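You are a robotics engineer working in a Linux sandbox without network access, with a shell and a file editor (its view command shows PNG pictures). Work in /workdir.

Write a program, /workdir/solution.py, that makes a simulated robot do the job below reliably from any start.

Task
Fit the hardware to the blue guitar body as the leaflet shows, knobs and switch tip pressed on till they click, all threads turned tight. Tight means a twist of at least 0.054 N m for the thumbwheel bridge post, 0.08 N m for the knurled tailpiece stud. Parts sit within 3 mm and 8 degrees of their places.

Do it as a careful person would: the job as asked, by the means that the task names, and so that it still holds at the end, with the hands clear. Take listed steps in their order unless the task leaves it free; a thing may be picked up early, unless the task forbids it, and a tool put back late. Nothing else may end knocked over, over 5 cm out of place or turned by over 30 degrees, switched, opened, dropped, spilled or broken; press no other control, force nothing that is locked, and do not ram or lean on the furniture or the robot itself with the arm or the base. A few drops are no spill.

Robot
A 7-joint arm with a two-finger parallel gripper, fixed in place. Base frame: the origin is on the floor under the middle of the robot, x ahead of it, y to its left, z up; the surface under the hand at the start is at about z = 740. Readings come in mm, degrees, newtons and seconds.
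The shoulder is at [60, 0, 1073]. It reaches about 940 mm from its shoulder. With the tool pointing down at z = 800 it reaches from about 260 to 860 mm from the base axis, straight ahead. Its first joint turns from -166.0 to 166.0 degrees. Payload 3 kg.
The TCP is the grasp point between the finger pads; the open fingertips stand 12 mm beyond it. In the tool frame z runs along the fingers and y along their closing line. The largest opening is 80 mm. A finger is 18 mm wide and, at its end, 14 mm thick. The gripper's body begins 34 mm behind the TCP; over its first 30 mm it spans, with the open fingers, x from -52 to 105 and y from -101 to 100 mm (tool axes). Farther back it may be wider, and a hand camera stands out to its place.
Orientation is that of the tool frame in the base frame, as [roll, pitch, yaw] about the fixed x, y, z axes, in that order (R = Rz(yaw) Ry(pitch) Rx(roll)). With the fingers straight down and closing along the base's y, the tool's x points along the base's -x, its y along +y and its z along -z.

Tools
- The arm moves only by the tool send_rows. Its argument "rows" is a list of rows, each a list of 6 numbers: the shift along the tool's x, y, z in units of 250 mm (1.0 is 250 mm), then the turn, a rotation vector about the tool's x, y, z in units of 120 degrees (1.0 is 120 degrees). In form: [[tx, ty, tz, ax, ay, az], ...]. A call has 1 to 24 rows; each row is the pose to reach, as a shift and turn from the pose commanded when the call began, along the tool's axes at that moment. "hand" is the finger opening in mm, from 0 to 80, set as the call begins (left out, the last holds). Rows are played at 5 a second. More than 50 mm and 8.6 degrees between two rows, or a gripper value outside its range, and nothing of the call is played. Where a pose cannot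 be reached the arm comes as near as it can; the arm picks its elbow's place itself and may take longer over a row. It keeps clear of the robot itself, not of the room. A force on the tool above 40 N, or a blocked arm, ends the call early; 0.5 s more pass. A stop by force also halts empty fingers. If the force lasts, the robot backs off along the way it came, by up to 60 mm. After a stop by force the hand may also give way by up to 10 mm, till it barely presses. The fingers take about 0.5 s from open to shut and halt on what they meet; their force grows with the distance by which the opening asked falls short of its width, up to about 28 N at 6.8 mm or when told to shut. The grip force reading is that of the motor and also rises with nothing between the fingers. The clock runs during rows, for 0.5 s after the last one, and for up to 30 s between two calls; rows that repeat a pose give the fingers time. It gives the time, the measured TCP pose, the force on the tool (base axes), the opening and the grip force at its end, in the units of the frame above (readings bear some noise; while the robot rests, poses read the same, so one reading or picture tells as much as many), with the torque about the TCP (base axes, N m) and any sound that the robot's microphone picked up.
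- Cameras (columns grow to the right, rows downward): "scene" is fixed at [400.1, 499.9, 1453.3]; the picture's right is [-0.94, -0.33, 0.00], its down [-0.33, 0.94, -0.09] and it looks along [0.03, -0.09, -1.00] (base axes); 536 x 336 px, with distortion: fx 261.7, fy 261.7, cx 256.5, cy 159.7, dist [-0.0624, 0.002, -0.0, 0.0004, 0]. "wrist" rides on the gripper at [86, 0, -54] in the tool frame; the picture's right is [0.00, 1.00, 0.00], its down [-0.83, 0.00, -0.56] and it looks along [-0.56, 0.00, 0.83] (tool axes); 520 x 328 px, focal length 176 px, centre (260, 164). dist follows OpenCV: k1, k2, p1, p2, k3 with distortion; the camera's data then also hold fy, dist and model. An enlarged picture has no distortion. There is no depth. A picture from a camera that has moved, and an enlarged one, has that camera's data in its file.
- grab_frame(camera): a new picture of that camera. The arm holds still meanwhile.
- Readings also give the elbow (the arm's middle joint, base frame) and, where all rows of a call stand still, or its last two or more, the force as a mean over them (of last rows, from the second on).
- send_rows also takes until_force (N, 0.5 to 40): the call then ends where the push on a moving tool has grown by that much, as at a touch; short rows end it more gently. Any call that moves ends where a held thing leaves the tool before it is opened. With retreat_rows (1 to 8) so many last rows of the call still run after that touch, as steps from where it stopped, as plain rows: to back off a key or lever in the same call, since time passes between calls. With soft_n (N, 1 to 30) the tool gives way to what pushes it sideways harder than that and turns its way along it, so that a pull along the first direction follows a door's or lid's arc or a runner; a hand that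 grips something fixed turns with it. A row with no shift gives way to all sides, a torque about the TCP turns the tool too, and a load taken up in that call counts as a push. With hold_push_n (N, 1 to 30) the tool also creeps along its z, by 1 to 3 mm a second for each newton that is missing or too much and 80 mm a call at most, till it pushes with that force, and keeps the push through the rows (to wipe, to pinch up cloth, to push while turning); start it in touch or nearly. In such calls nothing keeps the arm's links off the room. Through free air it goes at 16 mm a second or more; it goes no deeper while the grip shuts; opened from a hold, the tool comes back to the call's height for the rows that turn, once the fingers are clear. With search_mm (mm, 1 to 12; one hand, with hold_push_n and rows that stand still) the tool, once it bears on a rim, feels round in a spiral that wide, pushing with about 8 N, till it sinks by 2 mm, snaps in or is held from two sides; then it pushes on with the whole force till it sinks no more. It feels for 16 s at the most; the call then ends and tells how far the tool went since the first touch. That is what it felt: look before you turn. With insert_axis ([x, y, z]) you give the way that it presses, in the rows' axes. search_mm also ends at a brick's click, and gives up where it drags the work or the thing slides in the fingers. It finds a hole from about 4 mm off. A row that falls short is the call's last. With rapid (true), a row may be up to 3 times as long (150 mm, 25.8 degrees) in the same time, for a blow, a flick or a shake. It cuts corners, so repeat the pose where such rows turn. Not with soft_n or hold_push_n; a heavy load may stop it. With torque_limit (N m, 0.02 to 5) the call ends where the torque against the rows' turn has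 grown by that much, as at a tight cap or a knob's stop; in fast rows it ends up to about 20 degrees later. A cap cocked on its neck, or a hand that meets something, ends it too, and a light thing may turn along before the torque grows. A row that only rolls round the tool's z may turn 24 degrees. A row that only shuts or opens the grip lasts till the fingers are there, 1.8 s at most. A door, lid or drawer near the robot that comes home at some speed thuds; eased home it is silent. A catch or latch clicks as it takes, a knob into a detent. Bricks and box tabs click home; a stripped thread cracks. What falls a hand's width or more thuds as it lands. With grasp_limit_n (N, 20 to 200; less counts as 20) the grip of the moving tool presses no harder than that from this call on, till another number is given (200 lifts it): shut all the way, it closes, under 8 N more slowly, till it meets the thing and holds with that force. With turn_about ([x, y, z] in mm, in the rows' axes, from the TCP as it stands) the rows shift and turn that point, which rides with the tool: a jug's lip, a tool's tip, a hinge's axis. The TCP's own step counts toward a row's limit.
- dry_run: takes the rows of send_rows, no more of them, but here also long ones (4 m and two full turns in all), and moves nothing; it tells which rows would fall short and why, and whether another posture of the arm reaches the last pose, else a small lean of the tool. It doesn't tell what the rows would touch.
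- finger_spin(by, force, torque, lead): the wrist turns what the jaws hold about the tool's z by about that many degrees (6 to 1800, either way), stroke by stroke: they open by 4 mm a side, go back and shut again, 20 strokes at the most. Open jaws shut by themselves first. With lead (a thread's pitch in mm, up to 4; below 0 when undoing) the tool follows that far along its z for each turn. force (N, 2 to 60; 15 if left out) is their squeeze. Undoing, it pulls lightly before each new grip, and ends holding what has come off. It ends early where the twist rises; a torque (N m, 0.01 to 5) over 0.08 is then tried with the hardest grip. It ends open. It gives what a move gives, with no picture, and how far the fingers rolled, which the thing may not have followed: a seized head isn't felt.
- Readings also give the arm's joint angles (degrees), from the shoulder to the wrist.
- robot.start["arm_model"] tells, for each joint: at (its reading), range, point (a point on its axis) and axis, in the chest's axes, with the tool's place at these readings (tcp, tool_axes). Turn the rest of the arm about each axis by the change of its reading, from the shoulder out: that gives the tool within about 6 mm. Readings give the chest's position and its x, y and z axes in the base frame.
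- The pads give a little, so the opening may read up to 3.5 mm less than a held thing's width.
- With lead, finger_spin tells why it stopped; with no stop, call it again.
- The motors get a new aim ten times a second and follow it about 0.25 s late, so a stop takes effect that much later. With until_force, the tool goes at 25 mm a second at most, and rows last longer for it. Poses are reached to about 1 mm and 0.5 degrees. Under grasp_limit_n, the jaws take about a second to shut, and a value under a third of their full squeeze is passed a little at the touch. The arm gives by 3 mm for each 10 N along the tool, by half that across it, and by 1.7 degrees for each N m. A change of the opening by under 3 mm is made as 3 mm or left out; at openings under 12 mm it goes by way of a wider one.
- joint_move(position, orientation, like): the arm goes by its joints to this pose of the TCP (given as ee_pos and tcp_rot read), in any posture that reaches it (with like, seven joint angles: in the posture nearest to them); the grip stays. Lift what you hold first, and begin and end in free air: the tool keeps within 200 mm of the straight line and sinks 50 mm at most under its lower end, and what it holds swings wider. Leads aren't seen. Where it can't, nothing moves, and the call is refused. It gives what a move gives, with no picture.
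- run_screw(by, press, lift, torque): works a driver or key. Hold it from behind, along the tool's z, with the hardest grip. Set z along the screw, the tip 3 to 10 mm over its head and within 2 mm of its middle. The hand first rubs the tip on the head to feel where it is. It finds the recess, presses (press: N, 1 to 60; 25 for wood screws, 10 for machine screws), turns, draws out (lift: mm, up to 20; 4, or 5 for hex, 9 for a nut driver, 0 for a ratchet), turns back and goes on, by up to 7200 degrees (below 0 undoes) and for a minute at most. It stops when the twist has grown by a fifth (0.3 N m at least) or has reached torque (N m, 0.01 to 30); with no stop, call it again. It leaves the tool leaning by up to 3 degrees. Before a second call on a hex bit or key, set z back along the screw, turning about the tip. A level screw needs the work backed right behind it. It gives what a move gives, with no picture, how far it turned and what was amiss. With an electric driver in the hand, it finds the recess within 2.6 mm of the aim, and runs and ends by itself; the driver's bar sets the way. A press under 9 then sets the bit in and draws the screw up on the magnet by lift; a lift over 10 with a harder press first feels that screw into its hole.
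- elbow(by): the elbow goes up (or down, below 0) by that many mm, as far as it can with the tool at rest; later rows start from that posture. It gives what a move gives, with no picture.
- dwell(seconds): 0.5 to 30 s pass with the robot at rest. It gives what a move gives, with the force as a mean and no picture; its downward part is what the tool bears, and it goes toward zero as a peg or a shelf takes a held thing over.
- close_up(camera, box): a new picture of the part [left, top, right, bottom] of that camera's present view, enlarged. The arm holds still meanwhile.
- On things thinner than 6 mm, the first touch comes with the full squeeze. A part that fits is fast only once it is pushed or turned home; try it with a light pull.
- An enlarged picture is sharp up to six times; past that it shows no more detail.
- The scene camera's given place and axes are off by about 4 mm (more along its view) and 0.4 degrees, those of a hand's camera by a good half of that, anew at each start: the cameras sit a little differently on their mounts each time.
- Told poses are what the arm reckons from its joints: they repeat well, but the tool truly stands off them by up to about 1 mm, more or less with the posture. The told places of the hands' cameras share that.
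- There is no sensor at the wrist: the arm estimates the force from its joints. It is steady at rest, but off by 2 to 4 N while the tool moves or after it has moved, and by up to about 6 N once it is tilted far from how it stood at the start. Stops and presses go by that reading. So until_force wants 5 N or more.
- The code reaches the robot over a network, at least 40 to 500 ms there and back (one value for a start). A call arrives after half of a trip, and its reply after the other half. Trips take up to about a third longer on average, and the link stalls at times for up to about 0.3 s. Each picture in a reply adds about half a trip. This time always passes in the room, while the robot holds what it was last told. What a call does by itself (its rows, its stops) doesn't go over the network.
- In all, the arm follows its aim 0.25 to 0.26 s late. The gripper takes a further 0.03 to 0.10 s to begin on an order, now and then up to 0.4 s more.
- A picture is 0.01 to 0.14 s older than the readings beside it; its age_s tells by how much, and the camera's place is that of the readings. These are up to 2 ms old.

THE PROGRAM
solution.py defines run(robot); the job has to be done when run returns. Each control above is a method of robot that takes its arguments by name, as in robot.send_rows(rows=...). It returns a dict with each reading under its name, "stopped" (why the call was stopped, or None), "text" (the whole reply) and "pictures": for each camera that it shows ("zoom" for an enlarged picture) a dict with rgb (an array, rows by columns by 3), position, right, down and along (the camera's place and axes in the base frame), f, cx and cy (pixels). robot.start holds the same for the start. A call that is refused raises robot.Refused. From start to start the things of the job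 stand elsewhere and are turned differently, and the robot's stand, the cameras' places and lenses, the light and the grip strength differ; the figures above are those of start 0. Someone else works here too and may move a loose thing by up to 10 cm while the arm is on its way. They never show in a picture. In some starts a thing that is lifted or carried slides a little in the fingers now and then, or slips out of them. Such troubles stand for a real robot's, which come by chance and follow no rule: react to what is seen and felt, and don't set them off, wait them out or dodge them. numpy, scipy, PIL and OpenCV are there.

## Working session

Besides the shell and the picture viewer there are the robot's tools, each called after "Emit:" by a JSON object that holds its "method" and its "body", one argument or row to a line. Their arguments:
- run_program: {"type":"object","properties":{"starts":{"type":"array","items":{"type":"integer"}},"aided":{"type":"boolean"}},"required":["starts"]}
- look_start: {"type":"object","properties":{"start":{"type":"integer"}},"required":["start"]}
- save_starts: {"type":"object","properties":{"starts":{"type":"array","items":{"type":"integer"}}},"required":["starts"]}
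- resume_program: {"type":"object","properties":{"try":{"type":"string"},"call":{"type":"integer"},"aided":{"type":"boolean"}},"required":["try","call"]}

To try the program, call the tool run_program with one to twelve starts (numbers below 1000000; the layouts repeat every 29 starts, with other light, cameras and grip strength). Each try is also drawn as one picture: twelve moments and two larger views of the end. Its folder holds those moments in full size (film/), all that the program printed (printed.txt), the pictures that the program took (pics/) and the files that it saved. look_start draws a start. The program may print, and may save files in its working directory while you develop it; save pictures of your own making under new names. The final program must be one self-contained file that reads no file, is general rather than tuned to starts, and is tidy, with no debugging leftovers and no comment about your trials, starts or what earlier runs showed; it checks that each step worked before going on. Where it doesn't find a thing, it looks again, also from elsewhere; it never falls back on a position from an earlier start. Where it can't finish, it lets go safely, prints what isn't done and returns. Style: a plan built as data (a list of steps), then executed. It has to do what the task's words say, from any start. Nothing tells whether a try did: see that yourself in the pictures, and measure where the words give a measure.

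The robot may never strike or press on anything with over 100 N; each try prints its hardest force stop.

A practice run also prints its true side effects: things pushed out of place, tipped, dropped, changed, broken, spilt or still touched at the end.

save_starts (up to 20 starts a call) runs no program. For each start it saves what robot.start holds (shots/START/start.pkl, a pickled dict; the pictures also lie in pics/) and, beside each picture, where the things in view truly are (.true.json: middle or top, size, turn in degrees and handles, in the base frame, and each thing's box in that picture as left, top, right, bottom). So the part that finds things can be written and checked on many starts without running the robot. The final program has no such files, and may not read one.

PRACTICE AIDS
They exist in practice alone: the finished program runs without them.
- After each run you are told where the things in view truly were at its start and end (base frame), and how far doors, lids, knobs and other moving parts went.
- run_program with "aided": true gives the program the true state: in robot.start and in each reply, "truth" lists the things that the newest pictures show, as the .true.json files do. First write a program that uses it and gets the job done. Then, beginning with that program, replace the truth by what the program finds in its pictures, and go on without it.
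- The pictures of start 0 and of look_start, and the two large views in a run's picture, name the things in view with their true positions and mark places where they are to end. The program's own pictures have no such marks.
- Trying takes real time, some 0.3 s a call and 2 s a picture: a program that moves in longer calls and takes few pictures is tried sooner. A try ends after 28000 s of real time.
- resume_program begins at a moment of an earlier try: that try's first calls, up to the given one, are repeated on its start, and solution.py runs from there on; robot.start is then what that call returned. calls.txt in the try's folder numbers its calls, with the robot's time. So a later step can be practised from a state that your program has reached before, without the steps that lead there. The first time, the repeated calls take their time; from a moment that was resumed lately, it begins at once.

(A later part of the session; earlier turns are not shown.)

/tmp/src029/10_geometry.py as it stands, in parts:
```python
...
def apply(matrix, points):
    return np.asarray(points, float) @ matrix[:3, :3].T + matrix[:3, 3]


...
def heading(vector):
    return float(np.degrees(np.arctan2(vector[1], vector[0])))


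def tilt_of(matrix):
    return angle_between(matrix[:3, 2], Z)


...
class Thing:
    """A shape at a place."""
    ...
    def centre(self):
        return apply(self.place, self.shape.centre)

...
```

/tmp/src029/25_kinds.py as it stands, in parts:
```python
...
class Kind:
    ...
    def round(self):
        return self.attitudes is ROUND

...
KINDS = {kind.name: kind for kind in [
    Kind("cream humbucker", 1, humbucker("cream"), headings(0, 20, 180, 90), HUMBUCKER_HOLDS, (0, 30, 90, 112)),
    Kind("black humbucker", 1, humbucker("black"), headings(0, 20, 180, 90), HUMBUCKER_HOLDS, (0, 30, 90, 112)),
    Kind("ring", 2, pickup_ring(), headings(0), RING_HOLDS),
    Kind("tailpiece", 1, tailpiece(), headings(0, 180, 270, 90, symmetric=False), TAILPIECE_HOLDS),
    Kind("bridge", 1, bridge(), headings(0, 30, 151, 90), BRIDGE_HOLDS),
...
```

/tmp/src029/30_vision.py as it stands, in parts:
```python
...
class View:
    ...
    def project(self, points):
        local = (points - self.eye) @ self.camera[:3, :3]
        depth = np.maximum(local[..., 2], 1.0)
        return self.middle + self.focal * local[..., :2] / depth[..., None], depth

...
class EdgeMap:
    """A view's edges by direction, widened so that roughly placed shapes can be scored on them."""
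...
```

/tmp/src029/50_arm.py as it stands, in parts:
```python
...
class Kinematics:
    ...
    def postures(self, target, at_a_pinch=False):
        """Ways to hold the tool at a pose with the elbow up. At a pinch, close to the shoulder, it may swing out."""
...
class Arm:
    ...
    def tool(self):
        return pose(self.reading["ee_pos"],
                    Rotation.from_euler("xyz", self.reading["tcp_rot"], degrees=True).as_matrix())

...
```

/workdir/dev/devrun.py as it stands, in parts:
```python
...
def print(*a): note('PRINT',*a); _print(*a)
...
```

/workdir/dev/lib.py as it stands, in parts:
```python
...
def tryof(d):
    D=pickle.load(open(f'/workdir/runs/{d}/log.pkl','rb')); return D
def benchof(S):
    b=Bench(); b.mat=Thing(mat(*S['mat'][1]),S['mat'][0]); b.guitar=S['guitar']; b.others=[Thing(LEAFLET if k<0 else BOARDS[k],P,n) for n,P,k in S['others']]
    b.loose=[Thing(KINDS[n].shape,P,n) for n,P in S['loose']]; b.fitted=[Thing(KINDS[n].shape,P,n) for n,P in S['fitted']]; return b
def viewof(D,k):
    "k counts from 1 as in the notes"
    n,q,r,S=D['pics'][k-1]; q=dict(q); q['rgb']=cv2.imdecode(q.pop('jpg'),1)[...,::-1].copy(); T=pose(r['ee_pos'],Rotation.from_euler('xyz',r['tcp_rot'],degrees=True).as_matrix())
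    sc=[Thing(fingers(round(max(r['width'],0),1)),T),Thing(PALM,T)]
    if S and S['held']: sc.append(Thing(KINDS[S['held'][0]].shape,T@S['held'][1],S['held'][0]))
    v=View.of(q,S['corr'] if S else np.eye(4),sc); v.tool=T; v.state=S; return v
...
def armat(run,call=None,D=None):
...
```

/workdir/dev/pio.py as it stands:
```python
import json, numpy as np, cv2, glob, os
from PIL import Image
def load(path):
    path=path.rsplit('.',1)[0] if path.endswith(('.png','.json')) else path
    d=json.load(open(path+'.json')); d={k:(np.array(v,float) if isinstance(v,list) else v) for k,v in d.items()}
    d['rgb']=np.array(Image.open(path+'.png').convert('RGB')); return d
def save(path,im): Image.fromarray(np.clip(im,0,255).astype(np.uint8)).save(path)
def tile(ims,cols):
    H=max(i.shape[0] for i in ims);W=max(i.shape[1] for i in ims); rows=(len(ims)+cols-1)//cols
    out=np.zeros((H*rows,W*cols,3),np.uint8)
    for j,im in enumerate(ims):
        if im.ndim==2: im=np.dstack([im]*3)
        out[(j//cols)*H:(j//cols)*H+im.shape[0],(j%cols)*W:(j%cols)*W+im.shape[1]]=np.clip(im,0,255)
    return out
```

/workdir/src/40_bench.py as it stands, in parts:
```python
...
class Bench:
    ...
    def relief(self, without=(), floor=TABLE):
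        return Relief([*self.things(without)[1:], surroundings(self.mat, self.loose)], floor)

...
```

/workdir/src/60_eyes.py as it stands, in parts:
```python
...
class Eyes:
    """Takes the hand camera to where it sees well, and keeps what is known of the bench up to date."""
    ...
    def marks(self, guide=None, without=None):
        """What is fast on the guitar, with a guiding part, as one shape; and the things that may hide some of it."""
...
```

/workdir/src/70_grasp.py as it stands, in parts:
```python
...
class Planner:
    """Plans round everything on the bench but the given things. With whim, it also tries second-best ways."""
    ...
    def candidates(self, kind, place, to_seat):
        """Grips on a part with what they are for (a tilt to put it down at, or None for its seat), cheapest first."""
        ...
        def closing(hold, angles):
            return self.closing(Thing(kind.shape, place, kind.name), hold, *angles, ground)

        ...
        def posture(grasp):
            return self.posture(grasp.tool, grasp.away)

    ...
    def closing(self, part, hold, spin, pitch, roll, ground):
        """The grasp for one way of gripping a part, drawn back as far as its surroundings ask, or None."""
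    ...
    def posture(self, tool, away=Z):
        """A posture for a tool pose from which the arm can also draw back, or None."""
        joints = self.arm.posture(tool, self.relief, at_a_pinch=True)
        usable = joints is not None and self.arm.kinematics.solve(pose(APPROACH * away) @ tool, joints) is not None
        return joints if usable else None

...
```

```bash
cd /workdir && grep STEP runs/032_start52/notes.txt | awk '{printf "%s:%s ", $5,$NF}'; echo; grep -v '^ ' runs/032_start52/notes.txt | awk '/STEP 14/{f=1} /STEP 15/{f=0} f' | cut -c1-170 | head -20; echo; grep -v '^ ' runs/032_start56/notes.txt | awk '/STEP 14/{f=1} /STEP 15/{f=0} f' | cut -c1-170 | head -40; grep -B4 -A2 'passed its limit' runs/032_start56/mycalls.txt | cut -c1-200
```

```text
0:279 1:279 1:279 2:279 3:279 4:279 5:279 6:279 7:279 8:279 9:279 9:286 10:335 11:335 12:335 13:335 14:335 14:2479 15:2479 
#1018 p163 t1745 STEP 14 washer rss 335
#1026 p165 t1754 inspect washer ([431.5 -404.3 757.1] 0 [0.7 0.7 1.45])
#1026 p165 t1754 pick washer 0 w 33.8 (0 0 0.8) 47.8 cost 0 tool [-0 -0 -1] held [0 0 -1] [0 -0 10.5] park None
#1031 p166 t1759 glance [-0.8 0.1 0] 168 179
#1043 p168 t1776 grip [-0.4 -0.4 -0.2] [0 -0.4 0] (0.63 0.63)
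#1045 p169 t1777 register [-0.19 0.38 1.08] 45 251
#1045 p169 t1777 register [-1.51 7.94 1.07] 17 230
#1045 p169 t1777 at register < present < lay < carry_out < _carry2
#1045 p169 t1777 PRINT Trouble: the guitar is not where it was.
#1050 p170 t1786 grip [0.1 -0.1 -0.1] [0.1 0.2 -0] (0.69 0.68)
#1061 p172 t1799 measured [543.6 -101.2 783.7] [718 1537]
#1061 p172 t1799 STEP 14 washer rss 2479
#1068 p174 t1806 inspect washer ([652.5 -69.4 784.1] 0 [0.76 0.52 1.28])
#1068 p174 t1806 pick washer 0 w 33.8 (0 0 0.8) 47.8 cost 4.5 tool [-0 -0 -1] held [0 0 -1] [0 -0 11.6] park None
#1073 p175 t1812 glance [-0.8 -0.4 0] 172 195
#1085 p177 t1829 grip [0.2 -0.4 0.1] [-0.1 -0.5 -0] (0.63 0.62)
#1087 p178 t1830 register [0.71 -1.12 -0.06] 116 247
#1089 p178 t1836 lowered [-0.3 0.3] 0.1
#1098 p180 t1846 register [-0.72 0.14 0.05] 98 228
#1098 p180 t1846 confirm washer [-0.3 -0.1 -0.3] [-0.6 0.1 0] 214 325

#892 p140 t1582 STEP 14 washer rss 336
#900 p142 t1594 inspect washer ([591.5 18.4 757.8] 0 [0.68 0.77 1.6])
#900 p142 t1594 pick washer 0 w 33.8 (0 0 0.8) 47.8 cost 0 tool [-0 0 -1] held [0 0 -1] [0 -0 10.5] park None
#905 p143 t1600 glance [-0.1 0.5 0] 169 179
#917 p145 t1618 grip [1.6 0 0.5] [-0.1 0.8 0] (0.75 0.79)
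#919 p146 t1619 register [-0.56 0.52 -0.17] 144 249
#922 p146 t1626 lowered [0.7 -0.3] 5.2
#931 p148 t1636 grip [0.1 0.1 -0.2] [0.2 11.7 -0] (0.34 0.66)
#933 p149 t1637 register [0.2 -0.03 -0.02] 159 267
#936 p149 t1644 lowered [-0.1 -0.4] 5.3
#937 p149 t1649 searched 4.5
#946 p151 t1659 grip [-0.2 -0 -3.1] [0 23.5 -0] (0.12 0.22)
#948 p152 t1660 register [-0.2 0.11 0.11] 137 259
#950 p152 t1666 lowered [0.2 0.4] 4.3
#951 p152 t1672 searched 4.4
#952 p152 t1674 at lay < carry_out < _carry2
#952 p152 t1674 PRINT Trouble: the washer does not go onto its seat.
#965 p154 t1695 measured [483.9 358.9 783.6] [1036 1757]
#965 p154 t1695 STEP 14 washer rss 336
#972 p156 t1703 inspect washer ([651.9 334.8 788.1] 13 [0.67 0.82 1.38])
#972 p156 t1703 pick washer 13 w 33.8 (0 0 0.8) 47.8 cost 0.1 tool [0.22 0 -0.98] held [0 0 -1] [-0.1 -0 10.8] park None
#977 p157 t1711 glance [-0 0.1 0] 167 194
#989 p159 t1727 grip [0.3 0.1 -0.1] [0.1 0.8 -0] (0.73 0.73)
#991 p160 t1728 register [-0.7 1.28 -0.24] 125 244
#994 p160 t1736 lowered [-0.1 -0.1] 2.2
#1003 p162 t1747 register [0.1 -0.31 0.1] 102 229
#1003 p162 t1747 confirm washer [-0.3 0.4 0.7] [0.6 0.9 0] 279 369
#933 t1637.1 cpu0.0 close_up {} [649.9, 332.9, 825.7] [179.8, 0.8, 152.6] F[0.5, 0.3, 0.8] w32.4 q[30, 40, 0, 97, -1, 42, 57]  
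#934 t1639.0 cpu0.4 send_rows {'rows': 3, 'until_force': 9} [648.6, 332.7, 815.3] [179.8, 12.5, 152.4] F[0.1, 0.8, -0.5] w32.4 q[39, 40, -9, 102, -10, 32, 68]  
#935 t1642.6 cpu0.0 send_rows {'rows': 18, 'until_force': 6} [649.2, 333.7, 798.7] [179.9, 12.4, 152.4] F[-0.1, 0.1, -0.3] w32.0 q[39, 42, -8, 102, -10, 30, 68]  stopped in row 15: the force on the to
#936 t1644.4 cpu0.0 send_rows {'rows': 7, 'until_force': 9} [649.0, 333.6, 798.6] [-179.8, 12.5, 152.5] F[-0.5, 0.6, -0.1] w32.0 q[39, 42, -9, 102, -10, 31, 68]  stopped in row 5: the force on the too
#937 t1649.2 cpu0.0 send_rows {'rows': 4, 'hold_push_n': 9, 'search_mm': 3.5, 'insert_axis': [0.21643961393810285, 0.0034079090389303873, 0.9762900591905601]} [648.6, 337.0, 797.8] [-179.9, 12.4, 152.
#938 t1651.1 cpu0.0 send_rows {'rows': 6, 'until_force': 12} [648.3, 337.1, 827.6] [-179.9, 12.3, 152.2] F[0.0, -0.2, -1.4] w30.2 q[39, 39, -9, 102, -10, 34, 68]  
#939 t1652.5 cpu0.2 send_rows {'rows': 2} [701.8, 305.3, 836.3] [179.8, 12.4, 148.0] F[0.7, 1.5, 0.2] w30.2 q[35, 43, -9, 94, -7, 38, 66]  
```

View /tmp/o.png

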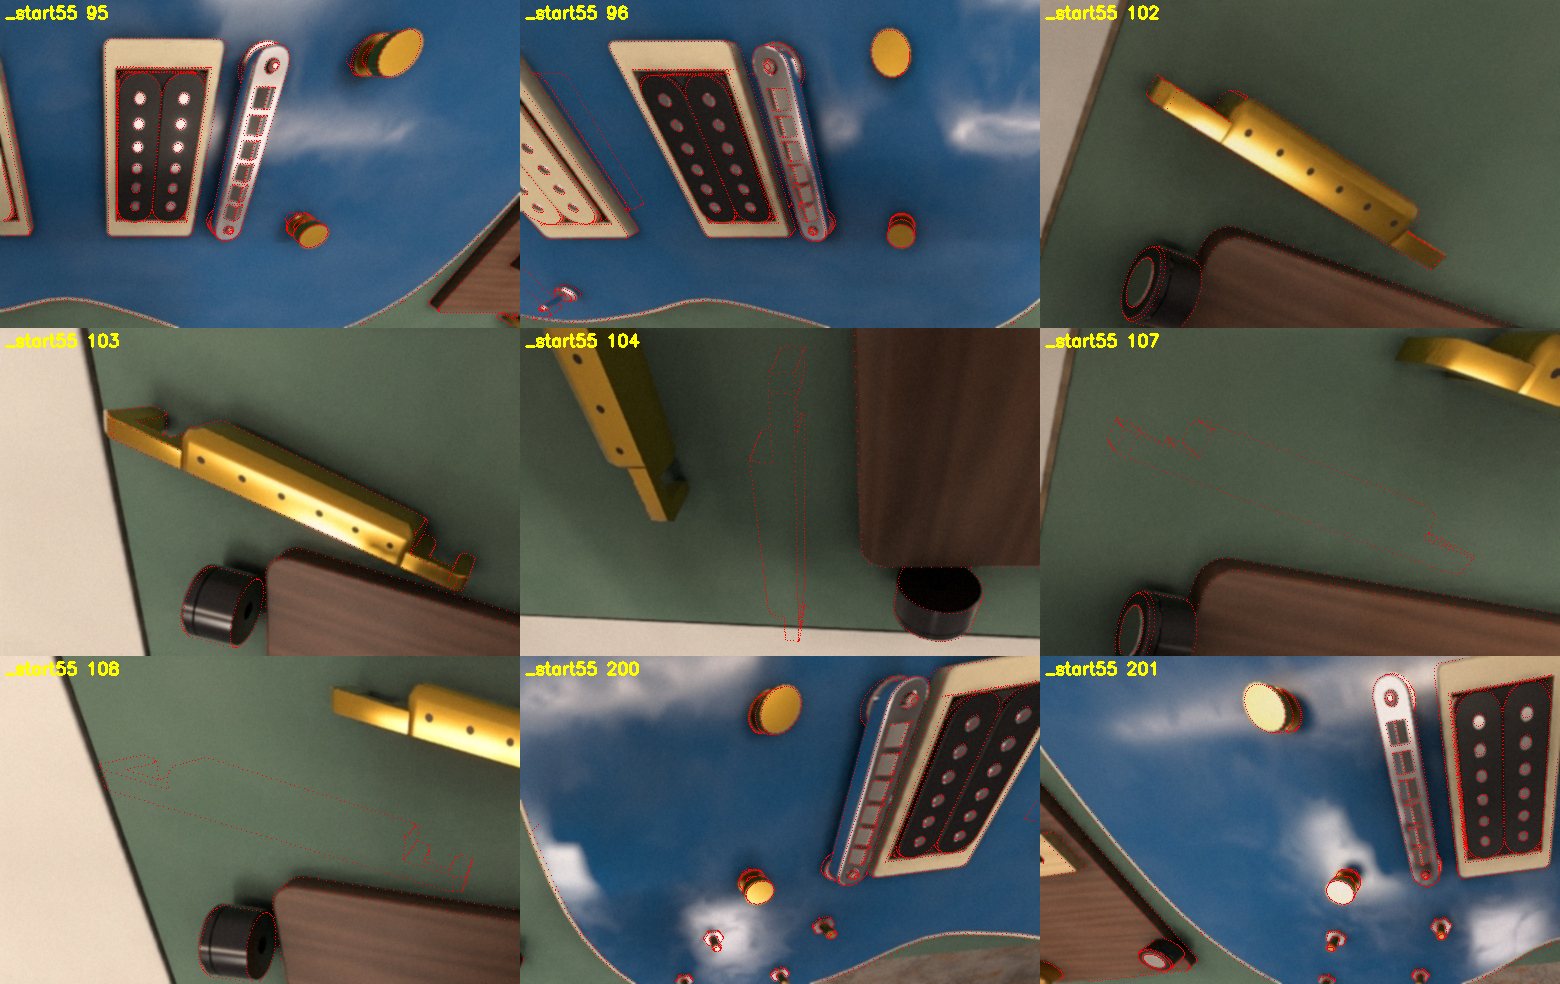

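```bash
cd /workdir && grep -n -i 'limit\|40 N' runs/032_start56/mycalls.txt | cut -c1-330; sed -n 1043,1062p runs/032_start52/mycalls.txt | cut -c1-130
```

```text
937:#937 t1649.2 cpu0.0 send_rows {'rows': 4, 'hold_push_n': 9, 'search_mm': 3.5, 'insert_axis': [0.21643961393810285, 0.0034079090389303873, 0.9762900591905601]} [648.6, 337.0, 797.8] [-179.9, 12.4, 152.2] F[0.4, 0.6, -0.7] w30.2 q[39, 43, -9, 101, -10, 31, 69]  stopped in row 4: the force on the tool passed its limit at 40 N (
#1043 t1775.9 cpu0.0 close_up {} [641.8, -234.9, 825.0] [179.8, 0.2, 166.2] F[1.0, 0.7, 0.9] w32.1 q[-22, 34, 0, 110, 0, 36, -8]  
#1044 t1777.4 cpu0.0 dwell {'seconds': 0.5} [641.8, -234.9, 825.0] [179.8, 0.2, 166.2] F[0.9, 0.8, 0.9] w32.1 q[-22, 34, 0, 110, 0
#1045 t1777.4 cpu0.0 close_up {} [641.8, -234.9, 825.0] [179.8, 0.2, 166.2] F[0.9, 0.8, 0.9] w32.1 q[-22, 34, 0, 110, 0, 36, -8]  
#1046 t1781.8 cpu2.0 send_rows {'rows': 8, 'until_force': 12} [642.1, -235.1, 865.5] [179.8, 0.2, 166.2] F[1.6, 1.7, 0.8] w32.1 q[
#1047 t1783.9 cpu0.2 send_rows {'rows': 6} [650.2, -70.6, 819.0] [179.7, -0.1, -178.6] F[1.2, 0.9, 1.3] w32.1 q[-11, 30, 4, 117, -
#1048 t1784.9 cpu0.0 joint_move {} [651.3, -69.5, 819.1] [-179.9, -0.4, -179.9] F[0.2, 0.2, 0.7] w32.1 q[-7, 30, 0, 117, 0, 33, -6
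#1049 t1786.0 cpu0.0 dwell {'seconds': 0.5} [651.3, -69.8, 819.0] [-179.9, -0.5, -179.9] F[0.3, 0.2, 0.7] w32.1 q[-7, 30, 0, 117, 
#1050 t1786.0 cpu0.0 close_up {} [651.3, -69.8, 819.0] [-179.9, -0.5, -179.9] F[0.3, 0.2, 0.7] w32.1 q[-7, 30, 0, 117, 0, 33, -6] 
#1051 t1787.3 cpu0.0 send_rows {'rows': 2} [652.8, -70.6, 801.6] [179.5, -0.1, -180.0] F[2.7, 1.8, 0.9] w32.1 q[-7, 33, 0, 116, 0,
#1052 t1789.2 cpu0.0 send_rows {'rows': 9, 'until_force': 6.0} [651.8, -69.2, 796.2] [-180.0, -0.1, -179.9] F[2.3, 0.9, 2.5] w32.1
#1053 t1790.6 cpu0.0 send_rows {'rows': 1, 'hand': 39.8} [652.1, -70.2, 796.2] [-179.9, -0.5, -179.9] F[1.6, 0.2, 1.5] w40.0 q[-7,
#1054 t1792.8 cpu0.0 send_rows {'rows': 8, 'until_force': 12} [651.6, -70.2, 835.6] [-179.9, -0.5, -179.9] F[1.8, 1.9, -0.2] w40.0
#1055 t1794.1 cpu0.1 send_rows {'rows': 3} [651.4, -70.2, 898.5] [-179.8, -0.5, 180.0] F[0.5, 0.9, 0.8] w40.0 q[-7, 21, 0, 117, 0,
#1056 t1795.5 cpu0.0 joint_move {} [591.4, -9.5, 898.5] [-179.9, -14.8, 179.8] F[1.3, 0.7, 0.4] w40.0 q[-2, 18, 2, 119, -1, 58, 0]
#1057 t1796.6 cpu0.0 dwell {'seconds': 0.5} [591.5, -9.7, 898.4] [-179.9, -14.9, 179.8] F[1.3, 0.6, 0.5] w40.0 q[-2, 18, 2, 119, -
#1058 t1796.6 cpu0.0 close_up {} [591.5, -9.7, 898.4] [-179.9, -14.9, 179.8] F[1.3, 0.6, 0.5] w40.0 q[-2, 18, 2, 119, -1, 58, 0]  
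#1059 t1798.2 cpu0.0 joint_move {} [595.2, -160.4, 898.4] [180.0, -15.0, 179.9] F[0.7, 1.5, 2.3] w40.0 q[-16, 22, 0, 113, -5, 60, 
#1060 t1799.4 cpu0.0 dwell {'seconds': 0.5} [595.1, -159.5, 898.4] [-179.9, -15.0, 179.9] F[0.4, 1.9, 2.1] w40.0 q[-16, 22, 0, 113
#1061 t1799.4 cpu0.0 close_up {} [595.1, -159.5, 898.4] [-179.9, -15.0, 179.9] F[0.4, 1.9, 2.1] w40.0 q[-16, 22, 0, 113, -5, 59, -
#1062 t1801.6 cpu0.6 joint_move {} [712.3, -130.7, 898.9] [179.9, -0.1, -171.0] F[0.7, 0.7, -0.8] w40.0 q[-12, 32, 1, 100, 0, 48, 
```

```bash
cd /workdir && cat > /tmp/t1.py <<'EOF'
exec(open('/workdir/dev/lib.py').read())
D=tryof('032_start55'); v=viewof(D,206); b=benchof(v.state); arm=armat('032_start55',1110,D)
p=[q for q in b.loose if q.name=='tailpiece'][0]; print(p.centre.round(),tilt_of(p.place),np.hypot(*p.centre[:2]))
r=b.relief(); m=r.widened[0]/10-740; x0,y0=np.int32(p.centre[:2]-r.ORIGIN); im=np.uint8(np.clip(np.sqrt(m[x0-300:x0+300,y0-300:y0+300].clip(0))*22,0,255)).T[::-1]
save('/tmp/o.png',np.dstack([im]*3))
P=Planner(arm,b,[p]); k=KINDS['tailpiece']; C=P.candidates(k,p.place,True); print(len(C))
cnt=collections.Counter(); ex=[]
for cost,hold,ang,tilt in C:
    g=P.closing(Thing(k.shape,p.place,k.name),hold,*ang,0)
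    if g is None: cnt['closing']+=1; continue
    j=arm.posture(g.tool,P.relief,at_a_pinch=True)
    if j is None: cnt['posture',len(list(arm.kinematics.postures(g.tool,True)))]+=1; ex.append((round(cost,1),hold.at,ang,g.tool[:3,3].round(),g.tool[:3,2].round(2))); continue
    if P.posture(g.tool,g.away) is None: cnt['back']+=1; continue
    cnt['ok']+=1
print(cnt); [print(e) for e in ex[:8]]
print([(t.name,t.place[:3,3].round(),round(heading(t.place[:3,0]))) for t in b.others])
EOF
OMP_NUM_THREADS=1 python /tmp/t1.py
```

```text
[426. 753. 749.] 88.22219313332691 865.3010939634536
1160
Counter({'closing': 1150, ('posture', 0): 10})
(np.float64(6.1), (-2, 10, 6.0), (np.float64(270.0), np.float64(45.0), np.float64(0.0)), array([417., 763., 763.]), array([ 0.47, -0.53, -0.71]))
(np.float64(6.6), (-2, 20, 6.0), (np.float64(270.0), np.float64(45.0), np.float64(0.0)), array([411., 771., 755.]), array([ 0.47, -0.53, -0.71]))
(np.float64(7.0), (-2, 10, 6.0), (np.float64(270.0), np.float64(52.5), np.float64(0.0)), array([417., 764., 761.]), array([ 0.52, -0.6 , -0.61]))
(np.float64(7.5), (-2, 10, 6.0), (np.float64(90.0), np.float64(-30.0), np.float64(-10.0)), array([417., 761., 759.]), array([ 0.47, -0.25, -0.85]))
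(np.float64(7.5), (-2, 10, 6.0), (np.float64(270.0), np.float64(30.0), np.float64(10.0)), array([417., 761., 759.]), array([ 0.47, -0.25, -0.85]))
(np.float64(7.5), (-2, 20, 6.0), (np.float64(270.0), np.float64(52.5), np.float64(0.0)), array([410., 771., 761.]), array([ 0.52, -0.6 , -0.61]))
(np.float64(7.8), (-2, 20, 6.0), (np.float64(90.0), np.float64(-22.5), np.float64(-10.0)), array([411., 769., 760.]), array([ 0.4 , -0.16, -0.9 ]))
(np.float64(7.8), (-2, 20, 6.0), (np.float64(270.0), np.float64(22.5), np.float64(10.0)), array([410., 769., 761.]), array([ 0.4 , -0.16, -0.9 ]))
[('leaflet', array([608., 614., 740.]), -38), ('board', array([285., 617., 740.]), -45), ('board', array([758., 142., 740.]), -45)]
```

```bash
cd /workdir && cat > /tmp/t2.py <<'EOF'
exec(open('/workdir/dev/lib.py').read())
import tracemalloc,resource
D=tryof('032_start52'); V=[viewof(D,i) for i in (168,169)]; b=benchof(V[1].state); b.top=b.guitar[2,3]
E=Eyes(None,b); marks,screens=E.marks(); spot=np.array([138.5,92,0])
for v in V: print(v.size,v.focal,v.project(apply(b.guitar,spot)))
edges=[EdgeMap(v,apply(b.guitar,spot),1.0) for v in V]
print([e.size for e in edges],[v.project(apply(b.guitar,marks.centre)) for v in V])
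EOF
OMP_NUM_THREADS=1 python /tmp/t2.py; sed -n '/^class EdgeMap/,$p' src/30_vision.py | sed -n 17,32p
```

```text
[520 328] 835.5 (array([262.87121034,  -5.77567675]), np.float64(126.02210935312151))
[520 328] 408.9 (array([293.77448572, 180.93889623]), np.float64(125.93913429424022))
[array([118,  74]), array([240, 152])] [(array([ 2522.220921  , -2238.64601574]), np.float64(39.99095901134215)), (array([1401.72295173, -913.56215596]), np.float64(39.9113006903035))]
        for angle in np.arange(self.DIRECTIONS) * np.pi / self.DIRECTIONS:
            c, s = np.float32(np.cos(angle)), np.float32(np.sin(angle))
            across = np.maximum(c * c * xx + 2 * c * s * xy + s * s * yy, 0)
            contrast = np.maximum(np.sqrt(across) - 1.5 * np.sqrt(np.maximum(xx + yy - across, 0)), 0) / brightness
            layer = contrast ** 2 / (contrast ** 2 + EDGE_CONTRAST ** 2) * (across / (xx + yy + 1e-6))
            layer = cv2.resize(cv2.dilate(layer, np.ones((3, 3))), self.size, interpolation=cv2.INTER_AREA)
            layers.append(cv2.GaussianBlur(layer, (0, 0), 0.6) - 0.3)
        self.layers = self.padded = np.array(layers)
        self.pad = 0

    def cells(self, pixels):
        return (pixels + 0.5) * self.size / self.view.size - 0.5

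    def scores(self, shape, place, offsets):
        """The shape's score at each offset from a place."""
        chosen, pixels, normals, _ = self.view.outline(shape, place)
```

```bash
cd /workdir && for d in runs/01[6-9]_* runs/03[12]_*; do awk '/STEP 14/{f=1} /STEP 15/{f=0} f' $d/notes.txt | grep ' grip \|lowered\|searched\|register' | cut -d' ' -f4- | awk '/^grip/{printf "g%s,%s,%s ",$2,$3,$4} /^lowered/{printf "L%s,%s=%s ",$2,$3,$4} /^searched/{printf "S%s ",$2} /^register/{printf "r%s,%s ",$2,$3}' | sed "s#^#${d#runs/} #" | cut -c1-200 | grep . ; done
```

```text
016_start0 g[0.4,-0,-0] r[0.48,-0.1 L[-0.2,-0.3]=1.9 r[-0.11,-0.32 
016_start10 g[0.8,-0.1,0.1] r[-0.56,0.58 L[-0.3,-0.2]=3.9 r[0.22,-0.58 
016_start3 g[-0.1,0.2,-0.1] r[-0.44,0.85 L[0.2,0.1]=2.7 r[0.05,-0.66 
016_start5 g[0.1,0.1,-0.2] r[0.34,-0.09 L[-0.9,0]=3 r[-0.15,-0.3 
016_start6 g[-1.8,-0.2,-0.4] r[0.01,0.09 L[0.5,-0.2]=0.5 r[0.09,-0.12 
016_start8 g[-0.1,-0,-0.2] r[-0.83,0.16 L[0.1,0.1]=2.7 r[-0.38,0.09 
017_start1 g[0.9,-0.1,0.4] r[0.12,0.61 L[0,0.4]=4.9 g[0.2,-0,-0.4] r[0.14,0.14 L[0.1,0]=4.9 S3.9 r[-0.02,-0.6 
017_start13 g[-0.9,-0.1,0] r[0.73,-0.43 L[1.4,-0.1]=1.3 r[0.06,-0.01 
017_start15 g[-0.4,0.1,-1.3] r[-0.57,1.18 L[0.9,0.3]=3.5 r[-0.45,-0.12 
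017_start16 g[-0.8,-0,0] r[0.43,0.44 L[-0.5,-0.2]=6.8 g[-0.2,0,0.1] r[-0.03,-0.35 L[0,-0.1]=6.7 S2.5 r[-0.05,-0.17 
017_start19 g[0.5,0.1,0.1] r[0.23,0.61 L[0.7,-0.5]=5.4 g[-0,0,-0.5] r[-0.24,0.07 L[-0.6,-0.1]=6.6 S2.2 r[-0.12,-0.22 
017_start2 g[1.5,-0,0.4] r[-0.65,0.82 L[1.4,-0.3]=1.4 r[0.25,-0.09 
018_start11 g[0,0.4,-0.1] r[-0.53,-0.25 L[0.2,0.4]=2.3 r[0.01,0.34 
018_start12 g[-0.7,-0.1,-0.3] r[0.02,0.29 L[-0.1,-0.5]=2.7 r[0.12,-0.18 
018_start14 g[0,0,-0.1] r[0.56,-0.81 L[0.1,0.2]=2.2 r[0.39,-0.07 
018_start17 g[-0.8,-0.1,-0.3] r[-0.88,0.51 L[0,0.3]=2.1 r[0.06,0.17 
018_start18 g[-0.3,0.3,-0.2] r[0.38,-0.14 L[-0.4,-0.3]=2.8 r[0.09,-0.2 
018_start4 g[-0.4,-0,-0.2] r[-0.33,-0.12 L[0.1,0.5]=1.8 r[0.04,0.24 
018_start7 g[0.8,-0,0.2] r[-0.13,0.16 L[1.1,0.4]=1.5 r[-0.23,-0.09 
018_start9 g[-0.1,0.1,-0.1] r[0.38,-1.99 L[0.1,-0.2]=3.1 r[0.58,-0.35 
031_start4 r[-0.4,0.98 g[1.8,-0.1,0.2] r[-0.09,-0.63 L[0.5,-0]=0.4 r[0.06,0.36 r[0.12,-0.21 
032_start49 g[0.4,-0,2.4] r[0.49,-0.79 L[0.2,0.1]=0.1 r[0.09,-0.09 
032_start50 g[-0.6,-0,-0.2] r[0.2,0.1 L[-0.4,0.3]=2.8 r[-0.42,0 
032_start52 g[-0.4,-0.4,-0.2] r[-0.19,0.38 r[-1.51,7.94 g[0.1,-0.1,-0.1] g[0.2,-0.4,0.1] r[0.71,-1.12 L[-0.3,0.3]=0.1 r[-0.72,0.14 
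032_start53 g[0.4,0.1,1.9] r[-0.08,-0.12 L[-0.3,-0.3]=0.1 r[0.02,-0.12 
032_start56 g[1.6,0,0.5] r[-0.56,0.52 L[0.7,-0.3]=5.2 g[0.1,0.1,-0.2] r[0.2,-0.03 L[-0.1,-0.4]=5.3 S4.5 g[-0.2,-0,-3.1] r[-0.2,0.11 L[0.2,0.4]=4.3 S4.4 g[0.3,0.1,-0.1] r[-0.7,1.28 L[-0.1,-0.1]=2.2 r[0awk: fatal: cannot open file `runs/019_start20/notes.txt' for reading: No such file or directory
awk: fatal: cannot open file `runs/019_start21/notes.txt' for reading: No such file or directory
awk: fatal: cannot open file `runs/019_start22/notes.txt' for reading: No such file or directory
awk: fatal: cannot open file `runs/019_start23/notes.txt' for reading: No such file or directory
awk: fatal: cannot open file `runs/019_start24/notes.txt' for reading: No such file or directory
awk: fatal: cannot open file `runs/019_start25/notes.txt' for reading: No such file or directory
awk: fatal: cannot open file `runs/019_start26/notes.txt' for reading: No such file or directory
awk: fatal: cannot open file `runs/019_start27/notes.txt' for reading: No such file or directory
```

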